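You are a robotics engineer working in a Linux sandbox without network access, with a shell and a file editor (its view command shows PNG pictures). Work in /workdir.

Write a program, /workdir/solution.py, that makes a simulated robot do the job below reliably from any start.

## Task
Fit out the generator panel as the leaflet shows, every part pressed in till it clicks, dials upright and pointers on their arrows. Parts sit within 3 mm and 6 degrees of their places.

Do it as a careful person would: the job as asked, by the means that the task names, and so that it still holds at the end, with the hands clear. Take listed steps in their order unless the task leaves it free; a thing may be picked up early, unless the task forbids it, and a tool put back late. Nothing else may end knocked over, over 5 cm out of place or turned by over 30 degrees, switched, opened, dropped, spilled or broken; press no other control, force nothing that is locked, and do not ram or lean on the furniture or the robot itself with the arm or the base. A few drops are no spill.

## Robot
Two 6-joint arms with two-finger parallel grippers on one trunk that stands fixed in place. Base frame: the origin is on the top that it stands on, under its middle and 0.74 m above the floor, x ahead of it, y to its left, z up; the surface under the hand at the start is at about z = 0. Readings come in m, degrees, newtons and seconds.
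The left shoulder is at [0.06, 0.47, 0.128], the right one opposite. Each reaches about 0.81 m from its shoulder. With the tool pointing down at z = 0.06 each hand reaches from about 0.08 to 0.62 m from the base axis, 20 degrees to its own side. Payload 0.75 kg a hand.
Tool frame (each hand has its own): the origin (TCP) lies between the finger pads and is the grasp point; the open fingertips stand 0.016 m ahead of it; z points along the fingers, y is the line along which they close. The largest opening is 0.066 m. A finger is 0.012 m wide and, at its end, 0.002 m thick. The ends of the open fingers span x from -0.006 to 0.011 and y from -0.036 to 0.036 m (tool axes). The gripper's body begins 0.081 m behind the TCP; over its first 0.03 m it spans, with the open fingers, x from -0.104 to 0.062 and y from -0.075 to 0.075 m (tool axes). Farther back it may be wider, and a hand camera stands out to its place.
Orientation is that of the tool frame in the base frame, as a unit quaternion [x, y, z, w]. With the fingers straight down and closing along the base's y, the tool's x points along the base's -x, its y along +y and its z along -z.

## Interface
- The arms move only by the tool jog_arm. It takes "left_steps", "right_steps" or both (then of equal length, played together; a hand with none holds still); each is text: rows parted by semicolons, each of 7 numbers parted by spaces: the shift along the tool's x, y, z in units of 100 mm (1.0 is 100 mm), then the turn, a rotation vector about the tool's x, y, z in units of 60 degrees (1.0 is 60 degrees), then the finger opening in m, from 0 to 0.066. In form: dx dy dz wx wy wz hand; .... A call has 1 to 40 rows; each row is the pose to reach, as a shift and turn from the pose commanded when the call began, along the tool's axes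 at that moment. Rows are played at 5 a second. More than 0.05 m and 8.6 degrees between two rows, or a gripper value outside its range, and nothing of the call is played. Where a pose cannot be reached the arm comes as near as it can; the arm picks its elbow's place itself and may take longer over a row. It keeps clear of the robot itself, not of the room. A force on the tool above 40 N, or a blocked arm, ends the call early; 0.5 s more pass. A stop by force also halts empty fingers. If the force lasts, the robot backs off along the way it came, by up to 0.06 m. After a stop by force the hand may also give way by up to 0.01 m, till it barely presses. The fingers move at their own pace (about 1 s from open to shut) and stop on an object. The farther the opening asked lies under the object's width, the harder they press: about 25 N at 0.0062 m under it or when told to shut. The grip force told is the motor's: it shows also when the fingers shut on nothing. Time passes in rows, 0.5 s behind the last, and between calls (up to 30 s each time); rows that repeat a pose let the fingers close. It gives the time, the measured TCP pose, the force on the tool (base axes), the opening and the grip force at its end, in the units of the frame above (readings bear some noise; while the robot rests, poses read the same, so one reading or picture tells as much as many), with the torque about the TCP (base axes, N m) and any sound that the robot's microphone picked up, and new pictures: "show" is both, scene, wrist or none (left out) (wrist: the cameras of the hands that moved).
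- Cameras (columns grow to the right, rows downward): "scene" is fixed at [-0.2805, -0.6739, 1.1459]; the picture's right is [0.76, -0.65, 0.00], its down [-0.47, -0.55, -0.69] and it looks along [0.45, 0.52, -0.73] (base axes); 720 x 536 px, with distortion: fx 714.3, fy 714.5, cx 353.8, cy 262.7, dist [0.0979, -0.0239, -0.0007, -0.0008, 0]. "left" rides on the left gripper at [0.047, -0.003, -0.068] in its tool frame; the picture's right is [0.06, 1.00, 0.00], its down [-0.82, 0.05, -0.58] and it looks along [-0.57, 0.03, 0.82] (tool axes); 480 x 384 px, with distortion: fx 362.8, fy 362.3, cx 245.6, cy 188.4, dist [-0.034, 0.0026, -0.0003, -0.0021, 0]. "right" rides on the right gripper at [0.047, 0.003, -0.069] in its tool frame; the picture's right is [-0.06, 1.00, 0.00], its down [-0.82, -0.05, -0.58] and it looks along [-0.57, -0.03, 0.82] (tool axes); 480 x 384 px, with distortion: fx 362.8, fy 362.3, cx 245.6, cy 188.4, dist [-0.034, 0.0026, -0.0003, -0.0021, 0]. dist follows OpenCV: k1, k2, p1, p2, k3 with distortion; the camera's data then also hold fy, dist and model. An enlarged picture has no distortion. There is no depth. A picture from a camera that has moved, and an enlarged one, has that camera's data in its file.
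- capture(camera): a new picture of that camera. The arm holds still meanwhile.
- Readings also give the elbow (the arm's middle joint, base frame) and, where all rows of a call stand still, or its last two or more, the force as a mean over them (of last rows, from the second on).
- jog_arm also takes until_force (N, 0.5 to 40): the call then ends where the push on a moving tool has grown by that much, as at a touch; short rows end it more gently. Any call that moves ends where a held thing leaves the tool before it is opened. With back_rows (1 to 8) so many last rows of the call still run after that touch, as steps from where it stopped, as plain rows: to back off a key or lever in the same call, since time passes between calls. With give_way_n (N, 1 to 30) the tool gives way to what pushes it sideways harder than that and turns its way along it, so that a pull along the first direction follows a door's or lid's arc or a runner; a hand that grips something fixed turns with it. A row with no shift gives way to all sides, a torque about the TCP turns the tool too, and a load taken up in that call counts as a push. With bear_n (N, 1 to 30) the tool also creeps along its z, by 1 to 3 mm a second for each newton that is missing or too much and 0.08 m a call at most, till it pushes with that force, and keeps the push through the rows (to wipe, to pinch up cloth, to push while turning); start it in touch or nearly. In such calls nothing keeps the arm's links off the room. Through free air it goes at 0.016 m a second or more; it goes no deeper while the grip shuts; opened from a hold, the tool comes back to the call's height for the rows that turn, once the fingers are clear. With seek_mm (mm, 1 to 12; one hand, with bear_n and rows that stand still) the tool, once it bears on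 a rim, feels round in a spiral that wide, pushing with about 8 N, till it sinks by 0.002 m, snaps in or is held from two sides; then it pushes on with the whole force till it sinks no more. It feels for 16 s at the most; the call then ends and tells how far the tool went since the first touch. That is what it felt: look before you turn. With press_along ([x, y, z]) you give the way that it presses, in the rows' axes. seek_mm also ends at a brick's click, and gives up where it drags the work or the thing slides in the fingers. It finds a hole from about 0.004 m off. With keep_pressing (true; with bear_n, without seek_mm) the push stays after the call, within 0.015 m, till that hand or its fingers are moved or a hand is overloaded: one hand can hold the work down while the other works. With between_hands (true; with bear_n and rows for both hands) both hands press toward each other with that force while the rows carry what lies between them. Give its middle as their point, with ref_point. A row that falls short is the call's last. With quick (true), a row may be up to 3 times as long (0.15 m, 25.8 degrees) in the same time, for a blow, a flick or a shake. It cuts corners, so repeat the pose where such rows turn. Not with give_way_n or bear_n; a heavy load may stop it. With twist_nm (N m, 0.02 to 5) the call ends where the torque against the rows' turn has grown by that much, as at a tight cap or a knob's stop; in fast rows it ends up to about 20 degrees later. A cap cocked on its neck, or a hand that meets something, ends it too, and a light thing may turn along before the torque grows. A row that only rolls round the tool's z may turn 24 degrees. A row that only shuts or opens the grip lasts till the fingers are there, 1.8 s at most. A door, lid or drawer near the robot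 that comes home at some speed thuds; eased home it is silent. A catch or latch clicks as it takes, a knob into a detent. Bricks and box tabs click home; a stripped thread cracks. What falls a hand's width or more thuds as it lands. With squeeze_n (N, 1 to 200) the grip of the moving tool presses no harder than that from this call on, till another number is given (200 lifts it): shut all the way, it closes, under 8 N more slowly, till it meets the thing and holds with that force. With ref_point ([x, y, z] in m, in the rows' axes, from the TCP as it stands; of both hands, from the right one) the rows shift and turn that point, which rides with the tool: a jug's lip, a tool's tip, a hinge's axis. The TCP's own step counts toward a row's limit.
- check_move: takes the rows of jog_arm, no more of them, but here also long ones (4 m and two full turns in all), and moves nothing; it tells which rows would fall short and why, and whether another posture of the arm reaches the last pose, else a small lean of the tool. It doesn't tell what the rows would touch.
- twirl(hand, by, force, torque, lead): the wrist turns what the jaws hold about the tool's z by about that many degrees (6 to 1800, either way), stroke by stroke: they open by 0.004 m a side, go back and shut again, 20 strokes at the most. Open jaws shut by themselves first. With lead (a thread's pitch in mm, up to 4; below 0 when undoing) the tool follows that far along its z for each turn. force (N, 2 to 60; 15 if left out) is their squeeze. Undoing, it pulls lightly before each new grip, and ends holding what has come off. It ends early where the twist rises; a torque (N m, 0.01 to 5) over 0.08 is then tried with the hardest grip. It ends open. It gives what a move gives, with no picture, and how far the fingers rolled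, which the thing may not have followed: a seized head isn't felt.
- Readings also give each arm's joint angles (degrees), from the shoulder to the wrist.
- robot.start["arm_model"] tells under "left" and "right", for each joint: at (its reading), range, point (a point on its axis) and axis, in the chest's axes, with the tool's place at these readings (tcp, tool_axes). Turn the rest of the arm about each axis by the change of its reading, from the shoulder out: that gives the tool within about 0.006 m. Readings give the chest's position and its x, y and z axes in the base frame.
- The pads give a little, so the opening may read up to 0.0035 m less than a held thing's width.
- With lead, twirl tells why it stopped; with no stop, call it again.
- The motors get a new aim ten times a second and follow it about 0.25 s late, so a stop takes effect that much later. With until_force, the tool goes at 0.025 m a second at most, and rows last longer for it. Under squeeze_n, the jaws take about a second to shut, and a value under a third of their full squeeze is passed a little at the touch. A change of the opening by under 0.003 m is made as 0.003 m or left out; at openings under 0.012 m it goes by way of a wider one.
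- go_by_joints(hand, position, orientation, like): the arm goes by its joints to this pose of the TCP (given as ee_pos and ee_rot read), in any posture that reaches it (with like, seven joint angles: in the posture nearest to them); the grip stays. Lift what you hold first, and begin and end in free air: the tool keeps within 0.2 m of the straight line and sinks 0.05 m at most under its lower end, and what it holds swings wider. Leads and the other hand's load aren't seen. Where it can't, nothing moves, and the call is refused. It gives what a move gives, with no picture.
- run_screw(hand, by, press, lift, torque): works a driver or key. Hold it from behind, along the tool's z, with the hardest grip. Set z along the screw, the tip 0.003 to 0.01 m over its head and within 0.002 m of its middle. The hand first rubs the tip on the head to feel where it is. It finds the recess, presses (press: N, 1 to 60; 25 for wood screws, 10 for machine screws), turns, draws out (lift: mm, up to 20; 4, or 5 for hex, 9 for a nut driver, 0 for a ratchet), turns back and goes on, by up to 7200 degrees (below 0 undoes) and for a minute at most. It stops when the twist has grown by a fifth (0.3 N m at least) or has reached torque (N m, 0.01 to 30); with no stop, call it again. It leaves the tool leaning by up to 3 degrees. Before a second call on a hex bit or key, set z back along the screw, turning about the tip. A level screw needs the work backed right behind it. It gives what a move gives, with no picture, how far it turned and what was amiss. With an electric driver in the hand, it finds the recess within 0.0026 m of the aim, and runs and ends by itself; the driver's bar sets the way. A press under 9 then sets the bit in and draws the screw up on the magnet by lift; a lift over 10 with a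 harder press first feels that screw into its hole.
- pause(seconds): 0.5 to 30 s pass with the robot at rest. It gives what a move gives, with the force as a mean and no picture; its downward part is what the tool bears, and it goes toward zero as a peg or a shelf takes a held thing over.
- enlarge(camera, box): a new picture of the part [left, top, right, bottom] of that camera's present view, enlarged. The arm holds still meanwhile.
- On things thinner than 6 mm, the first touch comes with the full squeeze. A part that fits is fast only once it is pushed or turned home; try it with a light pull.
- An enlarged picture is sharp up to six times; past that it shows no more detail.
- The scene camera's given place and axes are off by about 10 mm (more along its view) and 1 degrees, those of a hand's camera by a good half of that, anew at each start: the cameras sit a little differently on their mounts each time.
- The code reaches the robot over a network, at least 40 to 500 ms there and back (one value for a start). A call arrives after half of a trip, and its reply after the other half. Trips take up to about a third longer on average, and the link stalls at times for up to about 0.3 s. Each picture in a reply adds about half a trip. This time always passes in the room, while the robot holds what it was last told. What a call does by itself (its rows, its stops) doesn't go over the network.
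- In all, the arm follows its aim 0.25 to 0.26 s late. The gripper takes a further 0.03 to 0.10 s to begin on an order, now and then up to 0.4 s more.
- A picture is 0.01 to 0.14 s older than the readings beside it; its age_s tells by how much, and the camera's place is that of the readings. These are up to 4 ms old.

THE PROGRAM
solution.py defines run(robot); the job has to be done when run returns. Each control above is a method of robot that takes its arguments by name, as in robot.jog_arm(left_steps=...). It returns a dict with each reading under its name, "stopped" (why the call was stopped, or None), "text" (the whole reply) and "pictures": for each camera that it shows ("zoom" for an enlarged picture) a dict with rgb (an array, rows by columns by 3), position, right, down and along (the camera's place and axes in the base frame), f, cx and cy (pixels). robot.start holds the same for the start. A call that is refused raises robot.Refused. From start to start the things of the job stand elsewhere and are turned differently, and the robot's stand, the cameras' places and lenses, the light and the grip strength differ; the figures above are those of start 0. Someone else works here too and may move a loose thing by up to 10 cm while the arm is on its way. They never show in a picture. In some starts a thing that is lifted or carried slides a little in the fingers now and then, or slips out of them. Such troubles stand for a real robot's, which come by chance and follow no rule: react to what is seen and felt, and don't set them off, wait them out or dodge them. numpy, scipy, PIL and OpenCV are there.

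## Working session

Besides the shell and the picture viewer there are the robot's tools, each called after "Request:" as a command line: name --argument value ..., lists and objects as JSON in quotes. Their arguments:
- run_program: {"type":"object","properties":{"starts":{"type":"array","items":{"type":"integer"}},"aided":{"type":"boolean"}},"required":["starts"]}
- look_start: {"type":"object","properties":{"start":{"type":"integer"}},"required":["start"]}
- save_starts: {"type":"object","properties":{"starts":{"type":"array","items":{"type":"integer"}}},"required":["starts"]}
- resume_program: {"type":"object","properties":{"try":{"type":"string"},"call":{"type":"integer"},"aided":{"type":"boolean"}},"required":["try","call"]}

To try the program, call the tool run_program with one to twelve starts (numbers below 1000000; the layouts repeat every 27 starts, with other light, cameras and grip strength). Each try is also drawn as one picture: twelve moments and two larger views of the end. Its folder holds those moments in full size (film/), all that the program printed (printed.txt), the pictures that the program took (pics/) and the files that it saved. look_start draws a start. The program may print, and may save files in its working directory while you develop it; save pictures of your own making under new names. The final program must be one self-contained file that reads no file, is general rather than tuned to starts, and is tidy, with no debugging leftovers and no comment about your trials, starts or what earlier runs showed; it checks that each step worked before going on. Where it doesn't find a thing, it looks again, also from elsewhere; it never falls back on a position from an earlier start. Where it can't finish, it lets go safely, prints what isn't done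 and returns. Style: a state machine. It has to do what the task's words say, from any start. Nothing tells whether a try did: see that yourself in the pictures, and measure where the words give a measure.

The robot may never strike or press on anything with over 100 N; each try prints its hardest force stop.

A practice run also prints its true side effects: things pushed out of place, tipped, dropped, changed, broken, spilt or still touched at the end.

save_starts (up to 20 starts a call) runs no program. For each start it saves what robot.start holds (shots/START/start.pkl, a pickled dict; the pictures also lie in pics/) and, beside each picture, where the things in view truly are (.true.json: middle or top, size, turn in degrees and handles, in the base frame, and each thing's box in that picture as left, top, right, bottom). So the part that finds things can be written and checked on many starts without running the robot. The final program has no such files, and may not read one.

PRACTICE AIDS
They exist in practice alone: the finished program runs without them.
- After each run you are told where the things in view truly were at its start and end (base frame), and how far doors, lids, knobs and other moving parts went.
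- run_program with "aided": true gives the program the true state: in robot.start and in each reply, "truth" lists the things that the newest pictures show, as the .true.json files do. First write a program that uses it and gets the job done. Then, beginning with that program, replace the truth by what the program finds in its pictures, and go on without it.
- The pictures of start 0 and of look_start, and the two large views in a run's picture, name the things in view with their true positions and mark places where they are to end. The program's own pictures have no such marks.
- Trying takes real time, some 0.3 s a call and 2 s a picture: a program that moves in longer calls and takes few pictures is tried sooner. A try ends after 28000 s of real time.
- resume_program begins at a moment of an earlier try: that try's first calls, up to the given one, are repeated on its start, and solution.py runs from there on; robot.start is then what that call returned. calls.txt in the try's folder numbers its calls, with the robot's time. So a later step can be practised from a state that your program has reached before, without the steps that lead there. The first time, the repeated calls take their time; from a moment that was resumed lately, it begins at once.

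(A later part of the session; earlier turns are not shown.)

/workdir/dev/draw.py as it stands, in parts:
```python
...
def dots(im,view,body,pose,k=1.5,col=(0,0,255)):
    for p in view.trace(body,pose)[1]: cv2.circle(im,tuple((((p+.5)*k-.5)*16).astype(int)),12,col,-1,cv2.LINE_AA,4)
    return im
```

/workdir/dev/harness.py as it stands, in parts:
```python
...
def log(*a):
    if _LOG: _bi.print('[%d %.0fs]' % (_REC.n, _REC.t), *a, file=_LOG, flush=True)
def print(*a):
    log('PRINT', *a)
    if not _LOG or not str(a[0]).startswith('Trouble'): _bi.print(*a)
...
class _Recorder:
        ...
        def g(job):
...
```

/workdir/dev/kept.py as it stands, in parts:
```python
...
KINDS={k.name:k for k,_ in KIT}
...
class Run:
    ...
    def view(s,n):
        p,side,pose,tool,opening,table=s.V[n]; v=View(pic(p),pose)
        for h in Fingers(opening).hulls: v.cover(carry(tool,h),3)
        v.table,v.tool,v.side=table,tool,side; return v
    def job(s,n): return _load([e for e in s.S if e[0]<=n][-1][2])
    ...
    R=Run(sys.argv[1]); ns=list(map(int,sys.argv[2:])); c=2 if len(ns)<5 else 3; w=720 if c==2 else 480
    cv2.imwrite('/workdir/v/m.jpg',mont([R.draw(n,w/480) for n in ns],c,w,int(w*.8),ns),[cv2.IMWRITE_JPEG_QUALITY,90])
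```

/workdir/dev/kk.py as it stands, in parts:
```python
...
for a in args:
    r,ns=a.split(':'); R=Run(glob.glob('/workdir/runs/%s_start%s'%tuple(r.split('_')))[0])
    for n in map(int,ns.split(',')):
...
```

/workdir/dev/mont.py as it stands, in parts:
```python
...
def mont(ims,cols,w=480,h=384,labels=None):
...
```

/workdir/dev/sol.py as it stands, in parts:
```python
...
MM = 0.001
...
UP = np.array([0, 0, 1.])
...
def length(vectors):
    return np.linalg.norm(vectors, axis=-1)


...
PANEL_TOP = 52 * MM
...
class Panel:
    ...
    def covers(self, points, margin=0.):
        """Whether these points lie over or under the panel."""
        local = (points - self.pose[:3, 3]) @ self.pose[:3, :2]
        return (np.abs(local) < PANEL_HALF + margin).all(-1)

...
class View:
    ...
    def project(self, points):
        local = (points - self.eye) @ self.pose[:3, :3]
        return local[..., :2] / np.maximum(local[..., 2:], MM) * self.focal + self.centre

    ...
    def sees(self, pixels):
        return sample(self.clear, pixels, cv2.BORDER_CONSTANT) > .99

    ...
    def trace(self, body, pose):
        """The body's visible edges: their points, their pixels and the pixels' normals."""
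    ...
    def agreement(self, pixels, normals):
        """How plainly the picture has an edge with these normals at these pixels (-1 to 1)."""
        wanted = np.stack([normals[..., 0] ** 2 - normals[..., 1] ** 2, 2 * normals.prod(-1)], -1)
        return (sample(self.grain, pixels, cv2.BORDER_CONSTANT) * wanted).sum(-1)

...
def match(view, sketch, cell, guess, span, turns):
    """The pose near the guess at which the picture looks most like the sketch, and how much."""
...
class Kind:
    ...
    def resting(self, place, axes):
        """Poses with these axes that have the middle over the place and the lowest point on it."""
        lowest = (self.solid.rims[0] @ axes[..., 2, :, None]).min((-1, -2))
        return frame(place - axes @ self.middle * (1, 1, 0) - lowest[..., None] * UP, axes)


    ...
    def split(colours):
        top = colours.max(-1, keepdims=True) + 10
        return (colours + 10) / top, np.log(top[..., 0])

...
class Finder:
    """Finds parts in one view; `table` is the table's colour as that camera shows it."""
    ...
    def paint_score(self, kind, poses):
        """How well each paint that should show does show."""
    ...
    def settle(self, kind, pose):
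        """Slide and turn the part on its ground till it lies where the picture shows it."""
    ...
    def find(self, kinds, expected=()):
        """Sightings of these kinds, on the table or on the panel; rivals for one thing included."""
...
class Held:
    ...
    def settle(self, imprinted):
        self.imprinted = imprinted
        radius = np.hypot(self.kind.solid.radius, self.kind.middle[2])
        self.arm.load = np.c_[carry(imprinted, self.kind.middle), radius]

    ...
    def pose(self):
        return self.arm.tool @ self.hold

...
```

```bash
cd /workdir; cat src/b_shapes.py src/c_view.py
```

```text
from a_geometry import *  # build: drop


# -------------------------------------------------------------------- shapes

# Typical colours on a table that shows as PAINTS['table'].
PAINTS = {'table': (95, 105, 112), 'shade': (47, 51, 54), 'panel': (128, 158, 148),
          'hole': (60, 72, 68), 'black': (45, 47, 50), 'grey': (108, 110, 115),
          'steel': (120, 124, 128), 'white': (186, 186, 181), 'red': (148, 46, 45),
          'orange': (178, 94, 43), 'yellow': (165, 135, 38), 'green': (40, 110, 57),
          'blue': (38, 69, 138)}
PAINT_NUMBER = {paint: number for number, paint in enumerate(PAINTS)}

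# Directions spread evenly over all sides.
RISES = np.linspace(-1, 1, 400)
OUTLOOKS = (turn(2, 2.39996 * np.arange(400)) @ turn(1, np.arccos(RISES)))[..., 2]


class Solid:
    """A round or square body, given by rows of (height, half width, paint up to there) in mm."""

    def __init__(self, *profile, square=False):
        self.z = np.array([0] + [row[0] for row in profile]) * MM
        self.r = np.array([0] + [row[1] for row in profile]) * MM
        self.paints = [row[2] for row in profile]
        self.square, self.height, self.radius = square, self.z.max(), self.r.max()
        rings = [self.ring(z, r) for z, r in zip(self.z, self.r) if r > 0]
        self.rims = tuple(np.vstack(column) for column in zip(*rings))
        self.skin = tuple(np.concatenate(column) for column in zip(*self.patches()))

    def ring(self, z, r, spacing=2.5 * MM):
        """Points round the body at one height, and the way the ring runs at each."""
        out = circle(4 * int(np.clip(1.6 * r / spacing, 3, 14)))
        along = out @ turn(2, -np.pi / 2)
        if self.square:
            out = out / np.abs(out).max(1, keepdims=True)
            along = np.trunc(along / np.abs(along).max(1, keepdims=True))
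        return out * r + (0, 0, z), along

    def patches(self):
        """Points on the surface, their normals (as long as their areas) and their paints."""
        for z0, z1, r0, r1, paint in zip(self.z, self.z[1:], self.r, self.r[1:], self.paints):
            slant = np.hypot(z1 - z0, r1 - r0)
            count = 1 + int(slant / (5 * MM))
            for share in (np.arange(count) + .5) / count:
                r = r0 + share * (r1 - r0)
                points, along = self.ring(z0 + share * (z1 - z0), r, 5 * MM)
                normals = along @ turn(2, np.pi / 2) * (z1 - z0) + (0, 0, r0 - r1)
                girth = r * (8 if self.square else 2 * np.pi)
                yield (points, normals * girth / count / len(points),
                       np.full(len(points), PAINT_NUMBER[paint]))

    def contains(self, points):
        across = np.abs(points[..., :2]).max(-1) if self.square else length(points[..., :2])
        return across < np.interp(points[..., 2], self.z, self.r, left=0, right=0) - .2 * MM

    def hides(self, points, eye):
        steps = np.geomspace(.8 * MM, 90 * MM, 26)[:, None]
        return self.contains(points[:, None] + steps * unit(eye - points)[:, None]).any(1)

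    def areas(self):
        """The area that each patch of the skin shows toward each outlook."""
        points, normals, _ = self.skin
        return np.array([np.maximum(normals @ way, 0) * ~self.hides(points, way) for way in OUTLOOKS],
                        np.float32)

    def edges(self, eye):
        """Points and directions of the rims and flanks that show from the eye."""
        points, tangents = [self.rims[0]], [self.rims[1]]
        for z0, z1, r0, r1 in zip(self.z, self.z[1:], self.r, self.r[1:]):
            count = int((z1 - z0) / (2.5 * MM))
            grazing = (r0 + (r1 - r0) * (eye[2] - z0) / max(z1 - z0, 1e-6)) / length(eye[:2])
            if count == 0 or abs(grazing) >= 1 and not self.square:
                continue
            outs = (circle(4) * np.sqrt(2) if self.square else
                    turn(2, bearing(eye) + np.array([-1, 1]) * np.arccos(grazing))[..., 0])
            for out in outs:
                foot, run = out * r0 + (0, 0, z0), out * (r1 - r0) + (0, 0, z1 - z0)
                points.append(foot + (np.arange(count)[:, None] + .5) / count * run)
                tangents.append(np.tile(unit(run), (count, 1)))
        points, tangents = np.vstack(points), np.vstack(tangents)
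        shown = ~self.hides(points, eye)
        return points[shown], tangents[shown]


def strokes(corners, spacing):
    """Points along a line through the corners, and its direction at each."""
    points, tangents = [], []
    for start, end in zip(corners, corners[1:]):
        count = max(2, int(length(end - start) / spacing))
        points.append(start + (np.arange(count)[:, None] + 1) / (count + 1) * (end - start))
        tangents.append(np.tile(unit(end - start), (count, 1)))
    return np.vstack(points), np.vstack(tangents)


class Fingers:
    """The outline of the two fingers as the hand's own camera sees it, in the tool frame."""

    RIM = np.array([[13.2, 11.34, -6.1], [8.82, 1.42, 15.93], [8.73, 0, 15.93],
                    [-1.22, 0, 16.01], [-17.97, 4.72, -29.86]]) * MM
    ROOT = np.array([[30, 34, -40], [30, 6, -40], [-22, 6, -42], [-22, 34, -42]]) * MM

    def __init__(self, opening):
        def pair(points):
            return [(points + (0, opening / 2, 0)) * (1, side, 1) for side in (-1, 1)]
        self.rims, self.hulls = pair(self.RIM), pair(np.vstack([self.RIM, self.ROOT]))

    def edges(self, _eye):
        return tuple(map(np.vstack, zip(*(strokes(rim, 1.2 * MM) for rim in self.rims))))


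# --------------------------------------------------------------------- panel

PANEL_TOP = 52 * MM
PANEL_HALF = np.array([158.8, 103.4]) * MM
COLUMNS, LAMP_ROW = (-128, -73, -18, 37), -6
HOLDER = Solid((0, 10.35, 'black'), (10, 10.35, 'black'), (10, 7.2, 'black'), (10, 0, 'black'))
SHAFT = Solid((0, 3, 'steel'), (14, 3, 'steel'), (14, 0, 'steel'))
# Each hole's x, y and half width in mm, and whether it is square.
HOLES = ([(-118, 60, 22.75, True), (-42, 60, 23.3, False), (30, 60, 11.75, False),
          (112, 60, 11.75, False)] + [(x, -66, 11.75, False) for x in COLUMNS])
YELLOW_RING = (112, 60, 28.8, False)
SHAFTS = ((112, -8), (112, -68))
# The outlines of the marks round each shaft.
ARROW = np.array([(0, 16.25, 0), (2.9, 22, 0), (-2.9, 22, 0), (0, 16.25, 0)]) * MM
TICK = np.array([(-.5, 16.5, 0), (.5, 16.5, 0), (.5, 20, 0), (-.5, 20, 0), (-.5, 16.5, 0)]) * MM
MARKS = [ARROW] + [TICK @ turn(2, degrees * DEG) for degrees in (-90, -45, 45, 90)]


class Panel:
    """The panel with what stands on it. Its frame lies in the middle of its top face."""

    def __init__(self):
        self.pose, self.fitted = None, []
        self.standing = [(HOLDER, frame((x * MM, LAMP_ROW * MM, 0))) for x in COLUMNS]
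        self.standing += [(SHAFT, frame((x * MM, y * MM, 0))) for x, y in SHAFTS]
        corners = np.array([[1, 1], [-1, 1], [-1, -1], [1, -1], [1, 1]]) * PANEL_HALF
        self.corners = np.c_[corners, np.zeros(5)]
        lines = [strokes(self.corners, 16 * MM)]
        lines += [strokes(mark + (x * MM, y * MM, 0), 2 * MM) for x, y in SHAFTS for mark in MARKS]
        self.rims = []
        for x, y, half, square in HOLES + [YELLOW_RING]:
            points, tangents = Solid((0, half, 'hole'), square=square).rims
            self.rims.append(points + (x * MM, y * MM, 0))
            lines.append((self.rims[-1], tangents))
        self.flat = tuple(map(np.vstack, zip(*lines)))

    def edges(self, eye):
        points, tangents = [self.flat[0]], [self.flat[1]]
        for solid, pose in self.standing:
            own, along = solid.edges(carry(inverse(pose), eye)[0])
            own = carry(pose, own)
            above = (own[:, 2] > MM) | (solid is HOLDER)
            points.append(own[above])
            tangents.append(along[above] @ pose[:3, :3].T)
        points, tangents = np.vstack(points), np.vstack(tangents)
        shown = np.ones(len(points), bool)
        for solid, pose in self.standing:
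            near = length(points - pose[:3, 3]) < solid.radius + 60 * MM
            back = inverse(pose)
            shown[near] &= ~solid.hides(carry(back, points[near]), carry(back, eye)[0])
        return points[shown], tangents[shown]

    def fit(self, solid, pose):
        """Add a part, in the place of whatever it covers."""
        self.fitted.append((solid, pose))
        self.standing = [(other, at) for other, at in self.standing if other.radius > solid.radius
                         or length((at - pose)[:2, 3]) > MM] + [(solid, pose)]

    def box(self):
        """The corners of the panel's top and foot, in the base frame."""
        corners = carry(self.pose, self.corners)
        return np.vstack([corners, corners * (1, 1, 0)])

    def bodies(self):
        """The points round each thing that stands on the panel, in the base frame."""
        return [carry(self.pose @ pose, solid.rims[0][solid.rims[0][:, 2] >= -pose[2, 3] - MM])
                for solid, pose in self.standing]

    def covers(self, points, margin=0.):
        """Whether these points lie over or under the panel."""
        local = (points - self.pose[:3, 3]) @ self.pose[:3, :2]
        return (np.abs(local) < PANEL_HALF + margin).all(-1)

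    def sketch(self, places):
        """The colours that the panel and the table round it roughly have at these places."""
        colours = np.full(places.shape, PAINTS['table'], np.float32)
        colours[(np.abs(places[..., :2]) < PANEL_HALF).all(-1)] = PAINTS['panel']
        marks = [(YELLOW_RING, 'yellow')] + [(hole, 'hole') for hole in HOLES]
        for (x, y, half, square), paint in marks:
            away = np.abs(places[..., :2] / MM - (x, y))
            colours[(away.max(-1) if square else length(away)) < half] = PAINTS[paint]
        for solid, pose in self.standing:
            colours[length(places[..., :2] - pose[:2, 3]) < solid.radius] = PAINTS[solid.paints[-1]]
        return colours
from b_shapes import *  # build: drop


# ------------------------------------------------------------------ pictures

# How many pixels far an edge is looked for, round by round, when a body is fitted to a picture.
WIDE_SEARCH = (14, 10, 7, 5, 4, 3, 2, 2)


def camera_pose(picture):
    axes = np.c_[picture['right'], picture['down'], picture['along']]
    return frame(picture['position'], Rotation.from_matrix(axes).as_matrix())


def sample(image, pixels, border=cv2.BORDER_REPLICATE):
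    """The image's values at pixels, an array of any shape with column and row last."""
    flat = np.clip(pixels.reshape(-1, 2), -1e4, 1e4).astype(np.float32)
    padded = np.zeros((len(flat) // 512 + 1, 512, 2), np.float32)
    padded.reshape(-1, 2)[:len(flat)] = flat
    values = cv2.remap(image, padded, None, cv2.INTER_LINEAR, borderMode=border)
    return values.reshape(-1, *image.shape[2:])[:len(flat)].reshape(
        pixels.shape[:-1] + image.shape[2:])


def disc(size):
    return cv2.getStructuringElement(cv2.MORPH_ELLIPSE, (size, size))


def opened(mask, size):
    """The mask without the bits into which no box of this size fits."""
    return cv2.morphologyEx(np.uint8(mask), cv2.MORPH_OPEN, np.ones(np.broadcast_to(size, 2)))


class View:
    """A picture without distortion, and the pose of the camera that took it."""

    def __init__(self, picture, pose):
        self.pose, self.focal = pose, picture['f']
        self.centre = np.array([picture['cx'], picture['cy']])
        self.rgb = cv2.GaussianBlur(picture['rgb'].astype(np.float32), (0, 0), .7)
        self.clear = np.ones(self.rgb.shape[:2], np.float32)
        across, down = (cv2.Sobel(self.rgb, -1, *order, scale=1 / 8) for order in ((1, 0), (0, 1)))
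        xx, yy, xy = (across * across).mean(2), (down * down).mean(2), (across * down).mean(2)
        scale = .7 * (xx + yy + cv2.GaussianBlur(xx + yy, (0, 0), 2.5)) + 5
        self.grain = cv2.GaussianBlur(np.dstack([xx - yy, 2 * xy]) / scale[..., None], (0, 0), .7)

    @property
    def eye(self):
        return self.pose[:3, 3]

    def project(self, points):
        local = (points - self.eye) @ self.pose[:3, :3]
        return local[..., :2] / np.maximum(local[..., 2:], MM) * self.focal + self.centre

    def rays(self, pixels):
        flat = (pixels - self.centre) / self.focal
        return np.concatenate([flat, np.ones_like(flat[..., :1])], -1) @ self.pose[:3, :3].T

    def meet(self, pixels, height):
        """Where the lines of sight through these pixels come down to the height."""
        rays = self.rays(pixels)
        return self.eye + rays * (height - self.eye[2]) / np.minimum(rays[..., 2:], -1e-3)

    def sees(self, pixels):
        return sample(self.clear, pixels, cv2.BORDER_CONSTANT) > .99

    def hull(self, points):
        """A mask of what the convex body round these points covers."""
        mask = np.zeros(self.clear.shape, np.uint8)
        pixels = np.clip(self.project(points), -3e3, 3e3).round().astype(np.int32)
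        return cv2.fillConvexPoly(mask, cv2.convexHull(pixels), 1)

    def cover(self, points, margin=4):
        """Leave out what the convex body round these points hides."""
        self.clear[cv2.dilate(self.hull(points), np.ones((2 * margin + 1,) * 2)) > 0] = 0

    def trace(self, body, pose):
        """The body's visible edges: their points, their pixels and the pixels' normals."""
        points, tangents = body.edges(carry(inverse(pose), self.eye)[0])
        points = carry(pose, points)
        pixels = self.project(points)
        along = unit(self.project(points + .1 * MM * tangents @ pose[:3, :3].T) - pixels)
        seen = self.sees(pixels)
        return points[seen], pixels[seen], along[seen, ::-1] * (1, -1)

    def agreement(self, pixels, normals):
        """How plainly the picture has an edge with these normals at these pixels (-1 to 1)."""
        wanted = np.stack([normals[..., 0] ** 2 - normals[..., 1] ** 2, 2 * normals.prod(-1)], -1)
        return (sample(self.grain, pixels, cv2.BORDER_CONSTANT) * wanted).sum(-1)

    def best_shift(self, body, poses, reach):
        """Of these like poses and the shifts in pixels, those at which the body's edges fit best.

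        Gives how well they fit (0 to 1), the pose and the shift.
        """
        points, tangents = body.edges(carry(inverse(poses[len(poses) // 2]), self.eye)[0])
        pixels = self.project(carry(poses, points))
        along = unit(self.project(carry(poses, points + .1 * MM * tangents)) - pixels)
        seen = self.sees(pixels)
        normals = along[..., ::-1] * (1, -1) * seen[..., None]
        steps = [np.arange(-far, far + 1, 1 + np.min(reach) // 12) for far in np.broadcast_to(reach, 2)]
        shifts = np.stack(np.meshgrid(*steps), -1).reshape(-1, 2)
        scores = self.agreement(pixels + shifts[:, None, None], normals).sum(2) / (seen.sum(1) + 5)
        shift, pose = np.unravel_index(scores.argmax(), scores.shape)
        return scores.max(), poses[pose], shifts[shift]

    def shifted(self, pose, point, shift):
        """The pose moved across the view so that its point shows so many pixels farther on."""
        return frame(self.pose[:3, :2] @ shift * ((point - self.eye) @ self.pose[:3, 2]) / self.focal) @ pose

    def edge_offsets(self, pixels, normals, reach):
        """How far along its normal the picture's edge lies from each pixel, where there is one."""
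        steps = np.arange(-reach - 1, reach + 1.1, .5)
        lines = pixels[:, None] + steps[:, None] * normals[:, None]
        aside = normals[:, None, ::-1] * (1, -1)
        colours = sum(sample(self.rgb, lines + k * aside) for k in (-1.5, 0, 1.5)) / 3
        slope = length(colours[:, 2:] - colours[:, :-2]) / np.sqrt(3)
        left, middle, right = slope[:, :-2], slope[:, 1:-1], slope[:, 2:]
        peaks = (middle >= left) & (middle > right) & (middle > 1.5)
        appeal = peaks * np.sqrt(middle) * np.exp(-(steps[2:-2] / reach) ** 2)
        best = np.arange(len(pixels)), appeal.argmax(1)
        bend = np.minimum(left[best] - 2 * middle[best] + right[best], -1e-6)
        return steps[2:-2][best[1]] + (left[best] - right[best]) / (4 * bend), peaks[best]

    def fit(self, body, start, doubt, reaches=(4, 3, 2, 2), axes=np.eye(3), prior=None):
        """Move the body so that its edges lie on the picture's.

        `doubt` tells how far the prior pose may be off: three shifts and three turns along
        the axes. Gives the pose, its information matrix and the share of edges found.
        """
        spread = np.kron(np.eye(2), axes) / doubt
        belief, prior, pose = spread @ spread.T, start if prior is None else prior, start
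        information, share = belief, 0.
        for reach in reaches:
            points, pixels, normals = self.trace(body, pose)
            if len(points) < 12:
                return pose, belief, 0.
            offsets, found = self.edge_offsets(pixels, normals, reach)
            pull = np.stack([((self.project(points + step) - pixels) * normals).sum(1)
                             for step in np.eye(3) * 1e-5], 1) / 1e-5
            jacobian = np.c_[pull, np.cross(points - pose[:3, 3], pull)]
            change = np.zeros(6)
            for scale in np.geomspace(reach, reach / 4, 5):
                weights = 2 * found / (1 + ((offsets - jacobian @ change) / scale) ** 2) ** 2
                information = (jacobian.T * weights) @ jacobian + belief
                change = np.linalg.solve(information, jacobian.T @ (weights * offsets)
                                         + belief @ change_to(prior, pose))
            pose = nudged(pose, change)
            share = np.mean(found & (np.abs(offsets - jacobian @ change) < 1))
        return pose, information, share


def doubt(shift_mm, turn_degrees):
    return np.r_[np.broadcast_to(shift_mm, 3) * MM, np.broadcast_to(turn_degrees, 3) * DEG]


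class Imprint:
    """The edges that a held part shows just after the grip; they tell if it slides later on."""

    def __init__(self, view, solid, pose):
        points, pixels, normals = view.trace(solid, pose)
        offsets, found = view.edge_offsets(pixels, normals, 2)
        pixels = pixels + offsets[:, None] * normals
        found &= view.agreement(pixels, normals) > .3
        points = view.eye + view.rays(pixels) * ((points - view.eye) @ view.pose[:3, 2:3])
        along = normals[:, ::-1] * (1, -1) @ view.pose[:3, :2].T
        self.marks = carry(inverse(pose), points[found]), along[found] @ pose[:3, :3]

    def edges(self, _eye):
        return self.marks

    def follow(self, view, tool, hold, pivot):
        """The part's pose in the tool frame now, and how closely its edges bear that out (0 to 1).

        A part may slide up or down between the pads, and tilt about the line between them.
        """
        def fit(start, cost):
            pose = view.fit(self, start, doubt(.5, (.5, 1.5, .5)), (2, 2, 2), tool[:3, :3])[0]
            offsets, found = view.edge_offsets(*view.trace(self, pose)[1:], 2)
            closeness = (found * np.exp(-(2 * offsets) ** 2)).sum() / max(len(found), 12)
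            return closeness - cost, inverse(tool) @ pose, closeness

        fits = [fit(tool @ hold, 0)]
        if fits[0][0] < .65:
            slides = frame(np.arange(-12, 12, .5)[:, None] * MM * UP)
            for degrees in range(-28, 29, 4):
                poses = slides @ tool @ frame(pivot, turn(1, degrees * DEG)) @ frame(-pivot) @ hold
                _, pose, shift = view.best_shift(self, poses, (2, 3))
                start = view.shifted(pose, carry(tool, pivot)[0], shift)
                slide = abs(pose[2, 3] - poses[len(poses) // 2, 2, 3]) / MM
                fits.append(fit(start, .08 + .003 * abs(degrees) + .008 * slide))
        return max(fits, key=lambda entry: entry[0])[1:]


def find_fingers(view, opening):
    """The tool's pose from the outline of its fingers, in a view that stands in the tool frame."""
    fingers, tries = Fingers(opening), []
    for depth in np.arange(-20, 21, 2.5) * MM:
        score, pose, shift = view.best_shift(fingers, frame(depth * view.pose[None, :3, 2]), 46)
        tip = carry(pose, Fingers.RIM[2] * (1, 0, 1))[0]
        tries.append((score, view.shifted(pose, tip, shift)))
    fits = [view.fit(fingers, pose, doubt(15, 1.5), (14, 10, 6, 4, 3, 2, 2))
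            for _, pose in sorted(tries, key=lambda entry: -entry[0])[:5]]
    return max(fits, key=lambda fit: fit[2])


def lattice(half, cell):
    """A level grid of places that reaches so far along x and y."""
    x, y = (np.arange(-count, count + 1) * cell for count in np.round(half / cell).astype(int))
    return np.stack(np.broadcast_arrays(x, y[:, None], 0.), -1)


def match(view, sketch, cell, guess, span, turns):
    """The pose near the guess at which the picture looks most like the sketch, and how much."""
    grid = lattice((np.array(sketch.shape[1::-1]) // 2 + np.ceil(span / cell)) * cell, cell)
    best = 0, guess, 0.
    for angle in turns:
        pose = guess @ frame(axes=turn(2, angle))
        pixels = view.project(grid @ pose[:3, :3].T + pose[:3, 3])
        flat, seen = sample(view.rgb, pixels), view.sees(pixels)
        if not seen.any():
            continue
        flat[~seen] = flat[seen].mean(0)
        likeness = np.maximum(cv2.matchTemplate(flat, sketch, cv2.TM_CCOEFF_NORMED), 0)
        _, score, _, corner = cv2.minMaxLoc(cv2.matchTemplate(flat, sketch, cv2.TM_CCOEFF)
                                            * np.sqrt(likeness))
        if score > best[0]:
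            shift = (np.array(corner) - (np.array(likeness.shape[::-1]) - 1) / 2) * cell
            best = score, pose @ frame((*shift, 0)), likeness[corner[::-1]]
    return best[1:]


def match_panel(view, panel, guess, span, turns):
    sketch = cv2.GaussianBlur(panel.sketch(lattice(PANEL_HALF + 15 * MM, 3 * MM)), (0, 0), .8)
    return match(view, sketch, 3 * MM, guess, span, turns)[0]
```

```bash
cd /workdir; cat > dev/slips.py <<'E'
import glob,re,sys
for f in sorted(glob.glob('/workdir/runs/0[1-9]*_start*/log.txt')):
    n=0;last='';out=[];st='';t0=0
    for l in open(f):
        m=re.match(r'\[(\d+) (\d+)s\] (.*)',l)
        if not m: continue
        c,t,x=m.groups()
        if x.startswith('grip'): n+=1;t0=int(t)
        if x.startswith('== '): st=x[3:].rsplit(' cpu',1)[0]
        if 'left the tool' in x and x.startswith('   <') or 'no longer in the fingers' in x: out.append('SLIP#%d@%s+%ds(%s)'%(n,t,int(t)-t0,st))
    if out: print(f.split('/')[-2],'lifts',n,*out)
E
python3 dev/slips.py; ls -d runs/0[1-9]*_start* | wc -l
```

```text
027_start22 lifts 0 SLIP#0@300+300s(pick oil gauge)
032_start17 lifts 5 SLIP#2@284+3s(pick oil gauge)
033_start19 lifts 34 SLIP#1@261+3s(pick speed meter)
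033_start21 lifts 32 SLIP#1@243+5s(pick speed meter)
033_start25 lifts 34 SLIP#3@352+6s(insert oil gauge)
034_start11 lifts 10 SLIP#4@415+11s(insert speed meter)
72
```

```bash
cd /workdir/dev; cat > t_on.py <<'E'
from kept import *
# t_on.py run kindname x y z [n0 n1]: raw finder results near a place in all study views
R=Run(glob.glob('/workdir/runs/%s_start%s'%tuple(sys.argv[1].split('_')))[0]); kind=[k for n,k in KINDS.items() if sys.argv[2] in n][0]
at=np.array(list(map(float,sys.argv[3:6])))*MM; n0,n1=map(int,sys.argv[6:8]); ims=[];lab=[]
for n in sorted(R.V):
    if not n0<=n<=n1: continue
    v=R.view(n)
    if not v.sees(v.project(at)): continue
    b=R.job(n).bench; F=Finder(v,v.table,b.panel)
    S=[s for s in F.find([kind]) if length(s.middle-at)<.04]
    ground=PANEL_TOP*b.panel.covers(at)
    G=[F.settle(kind,p) for p in kind.resting(at*(1,1,0)+ground*UP,kind.attitudes[::2])]; g=max(G,key=lambda s:s.score)
    _,px,nr=v.trace(kind.solid,g.pose)
    print(n,v.side,'eye',v.eye,'found',[(round(s.score,2),round(s.pose[2,2],1),(s.middle/MM).round().tolist()) for s in S],'| best %.2f rise %.2f paint %.2f edges %.2f'%(g.score,g.pose[2,2],F.paint_score(kind,g.pose),v.agreement(px,nr).mean()),(g.middle/MM).round())
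    im=img(v,2); dots(im,v,kind.solid,g.pose,2,(0,0,255)); c=(v.project(at)*2).astype(int); im=cv2.copyMakeBorder(im,150,150,150,150,0)[c[1]:c[1]+300,c[0]:c[0]+300]; ims.append(im); lab.append(n)
cv2.imwrite('/workdir/v/m.jpg',mont(ims[:15],5,300,300,lab[:15]),[cv2.IMWRITE_JPEG_QUALITY,88])
E
python3 t_on.py 034_11 meter 405 3 72 204 484
```

```text
204 left eye [0.4  0.06 0.19] found [] | best 0.12 rise 1.00 paint 0.49 edges 0.23 [406.   3.  71.]
218 left eye [0.39 0.06 0.2 ] found [] | best 0.13 rise 1.00 paint 0.55 edges 0.23 [406.   6.  71.]
232 left eye [0.38 0.05 0.2 ] found [] | best 0.15 rise 1.00 paint 0.49 edges 0.30 [404.   5.  71.]
245 left eye [0.38 0.05 0.2 ] found [] | best 0.13 rise 1.00 paint 0.44 edges 0.29 [402.   5.  72.]
258 left eye [0.38 0.05 0.2 ] found [] | best 0.15 rise 1.00 paint 0.45 edges 0.34 [403.   5.  71.]
262 left eye [0.35 0.16 0.29] found [] | best 0.15 rise 1.00 paint 0.56 edges 0.24 [402.   8.  72.]
264 left eye [0.24 0.04 0.29] found [] | best 0.14 rise -1.00 paint 0.35 edges 0.35 [401.   7.  72.]
267 left eye [ 0.41 -0.02  0.29] found [(np.float64(0.37), np.float64(1.0), [406.0, 4.0, 72.0])] | best 0.37 rise 1.00 paint 0.56 edges 0.57 [406.   4.  72.]
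269 left eye [0.37 0.01 0.22] found [(np.float64(0.27), np.float64(1.0), [406.0, 3.0, 72.0])] | best 0.28 rise 1.00 paint 0.48 edges 0.50 [406.   3.  72.]
271 left eye [0.44 0.08 0.2 ] found [] | best 0.14 rise 1.00 paint 0.58 edges 0.24 [406.   7.  71.]
274 left eye [ 0.41 -0.05  0.2 ] found [] | best 0.21 rise 1.00 paint 0.44 edges 0.41 [405.   4.  72.]
276 left eye [ 0.3  -0.02  0.23] found [] | best 0.15 rise -1.00 paint 0.37 edges 0.35 [401.   6.  71.]
280 left eye [ 0.37 -0.    0.29] found [] | best 0.19 rise 1.00 paint 0.50 edges 0.47 [406.   4.  71.]
286 left eye [ 0.35 -0.11  0.29] found [] | best 0.09 rise 1.00 paint 0.26 edges 0.26 [403.   7.  72.]
293 right eye [ 0.46 -0.26  0.3 ] found [] | best 0.14 rise 1.00 paint 0.29 edges 0.30 [404.   4.  72.]
307 right eye [ 0.49 -0.1   0.3 ] found [] | best 0.17 rise 1.00 paint 0.57 edges 0.43 [406.   2.  72.]
312 left eye [0.5 0.1 0.3] found [] | best 0.07 rise 1.00 paint 0.28 edges 0.33 [405.   5.  72.]
376 left eye [0.4  0.01 0.3 ] found [(np.float64(0.24), np.float64(1.0), [406.0, 4.0, 72.0])] | best 0.24 rise 1.00 paint 0.50 edges 0.48 [406.   4.  72.]
378 left eye [0.47 0.16 0.29] found [] | best 0.17 rise 1.00 paint 0.54 edges 0.35 [406.   9.  72.]
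380 left eye [0.39 0.05 0.3 ] found [] | best 0.16 rise 1.00 paint 0.52 edges 0.41 [405.   4.  72.]
382 left eye [0.35 0.18 0.29] found [] | best 0.14 rise 1.00 paint 0.57 edges 0.23 [401.   7.  72.]
384 left eye [0.42 0.13 0.26] found [] | best 0.19 rise 1.00 paint 0.51 edges 0.31 [403.   9.  72.]
386 left eye [0.42 0.18 0.29] found [] | best 0.11 rise -1.00 paint 0.42 edges 0.28 [402.  10.  72.]
394 left eye [ 0.39 -0.08  0.3 ] found [(np.float64(0.27), np.float64(1.0), [405.0, 3.0, 71.0])] | best 0.27 rise 1.00 paint 0.53 edges 0.43 [405.   3.  71.]
408 left eye [0.49 0.04 0.3 ] found [] | best 0.13 rise 1.00 paint 0.40 edges 0.23 [407.   6.  72.]
480 right eye [0.3  0.01 0.3 ] found [] | best 0.14 rise -1.00 paint 0.37 edges 0.33 [400.   6.  72.]
482 right eye [0.41 0.01 0.3 ] found [(np.float64(0.31), np.float64(1.0), [405.0, 3.0, 71.0])] | best 0.31 rise 1.00 paint 0.59 edges 0.57 [405.   3.  71.]
484 right eye [ 0.41 -0.03  0.27] found [(np.float64(0.33), np.float64(1.0), [405.0, 3.0, 72.0])] | best 0.33 rise 1.00 paint 0.63 edges 0.58 [405.   3.  72.]
```

View /workdir/v/m.jpg

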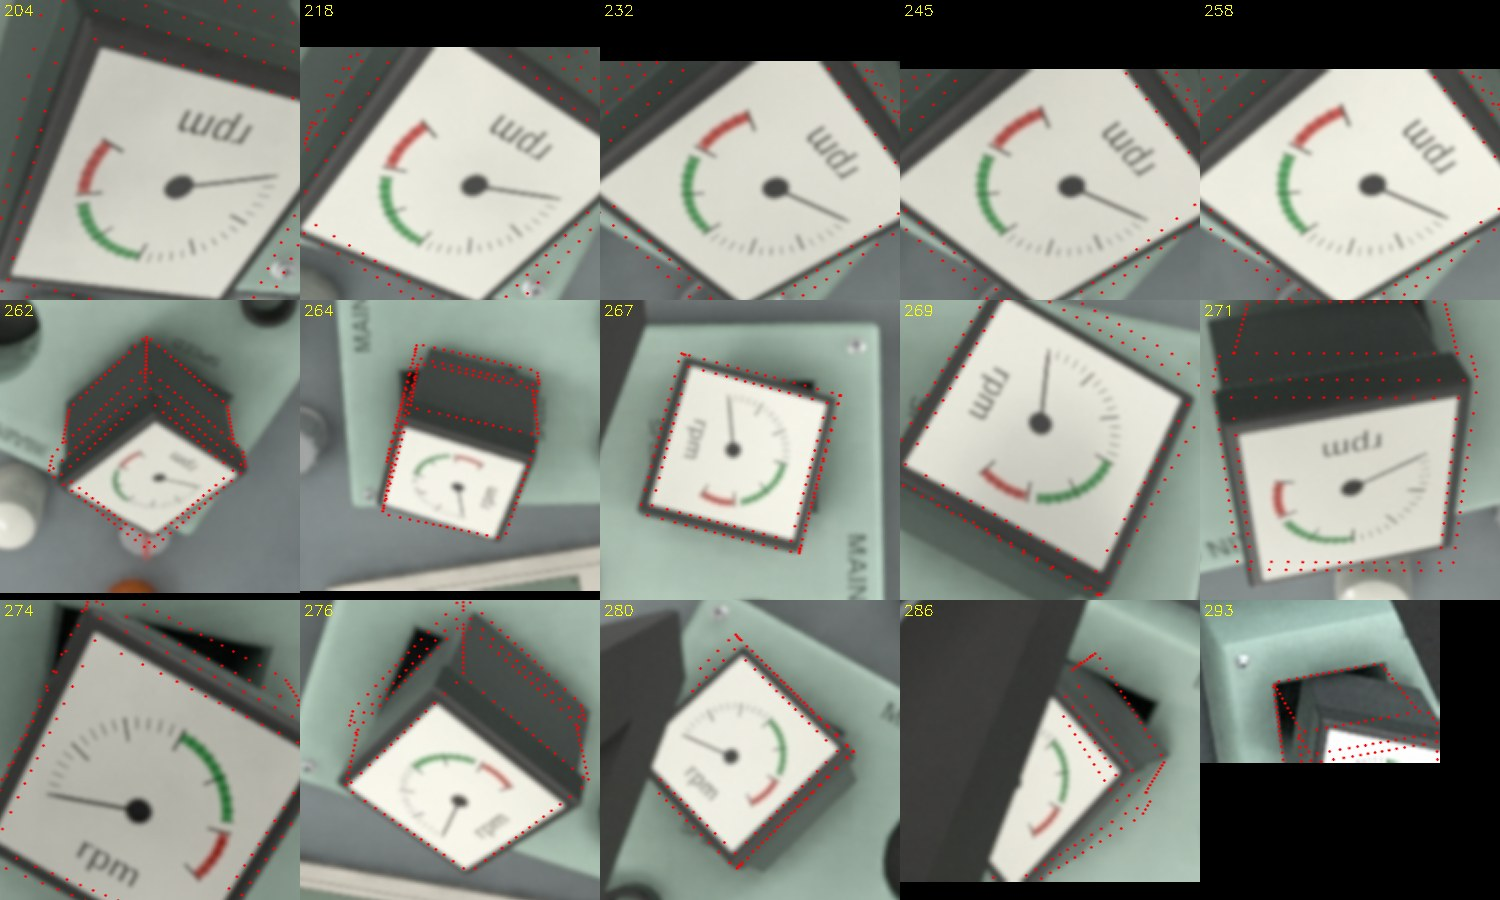

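```bash
cd /workdir/dev; sed -i "s/(round(s.score,2),round(s.pose\[2,2\],1),(s.middle\/MM).round().tolist())/'%.2f %.1f'%(s.score,s.pose[2,2])/; s/,'eye',v.eye//" t_on.py; python3 t_on.py 034_0 mush 518 -256 18 404 760 | head -16; cp ../v/m.jpg ../v/m1.jpg; grep "leg buzzer" ../runs/034_start{5,1}/log.txt | cut -c1-120; grep "leg oil" ../runs/034_start3/log.txt | cut -c1-120
```

```text
413 right found [] | best 0.09 rise 0.26 paint 0.81 edges 0.34 [ 512. -254.   17.]
415 right found [] | best 0.03 rise 0.26 paint 0.45 edges 0.11 [ 520. -256.   17.]
423 right found [] | best 0.17 rise 0.26 paint 0.72 edges 0.53 [ 513. -255.   17.]
430 right found [] | best 0.15 rise 0.26 paint 0.75 edges 0.47 [ 513. -255.   17.]
432 right found [] | best 0.02 rise 0.26 paint 0.45 edges 0.19 [ 512. -254.   17.]
444 right found [] | best 0.06 rise 0.26 paint 0.71 edges 0.28 [ 512. -254.   17.]
522 right found ['0.21 0.3'] | best 0.21 rise 0.26 paint 0.81 edges 0.52 [ 513. -254.   17.]
524 right found [] | best 0.16 rise 0.26 paint 0.72 edges 0.52 [ 513. -255.   17.]
526 right found [] | best 0.15 rise 0.26 paint 0.74 edges 0.45 [ 512. -255.   17.]
528 right found ['0.25 0.3'] | best 0.25 rise 0.26 paint 0.70 edges 0.63 [ 513. -255.   16.]
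531 right found [] | best 0.07 rise 0.26 paint 0.58 edges 0.35 [ 513. -254.   17.]
533 right found [] | best 0.05 rise 0.26 paint 0.78 edges 0.29 [ 513. -255.   17.]
537 right found [] | best 0.03 rise 0.26 paint 0.32 edges 0.15 [ 515. -254.   17.]
541 right found [] | best 0.11 rise 0.26 paint 0.81 edges 0.42 [ 513. -255.   17.]
547 right found [] | best 0.16 rise 0.26 paint 0.74 edges 0.52 [ 512. -255.   17.]
558 right found ['0.24 0.3'] | best 0.24 rise 0.26 paint 0.70 edges 0.60 [ 512. -254.   17.]
../runs/034_start5/log.txt:[262 458s] leg buzzer [253. 346.  16.] 1.0 left lean -0 roll 0 w 30+16 gap 24.0 None [0. 0. 1
../runs/034_start5/log.txt:[681 1284s] leg buzzer [359. 368.  14.] 0.09 left lean -36 roll 0 w 33+16 gap 17.7 [0.44 0.39
../runs/034_start5/log.txt:[704 1314s] leg buzzer [440. 386.  15.] 0.09 left lean 35 roll 8 w 30+16 gap 13.6 [0.44 0.39 
../runs/034_start5/log.txt:[728 1349s] leg buzzer [438. 390.  17.] 1.0 left lean 5 roll 0 w 30+16 gap 24.0 None [0. 0. 1
../runs/034_start1/log.txt:[398 764s] leg buzzer [ 90. 331.  16.] 1.0 left lean 20 roll 0 w 30+16 gap 10.7 None [0. 0. 1
../runs/034_start1/log.txt:[525 1027s] leg buzzer [  3. 319.  17.] 1.0 left lean -50 roll 0 w 30+9 gap 8.0 [0.29 0.45 0.
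../runs/034_start1/log.txt:[536 1050s] leg buzzer [ -1. 323.  17.] -1.0 left lean -50 roll 0 w 30+9 gap 2.0 [0.35 0.42 0
../runs/034_start1/log.txt:[561 1089s] leg buzzer [351. 410.  14.] 0.09 left lean -40 roll 0 w 30+16 gap 24.0 [0.35 0.42
../runs/034_start1/log.txt:[584 1123s] leg buzzer [351. 422.  16.] 1.0 left lean -0 roll 0 w 30+16 gap 24.0 None [0. 0. 
[216 483s] leg oil gauge [ 604. -206.   20.] 1.0 right lean -20 roll 0 w 52+16 gap 24.0 [ 0.26 -0.12  0.  ] [0. 0. 1.]
[375 842s] leg oil gauge [ 175. -181.   22.] 0.12 right lean 38 roll -8 w 52+16 gap 16.8 [ 0.23 -0.12  0.  ] [0. 0. 1.]
[399 881s] leg oil gauge [ 230. -119.   18.] 1.0 left lean 15 roll 0 w 52+16 gap 24.0 None [0. 0. 1.]
```

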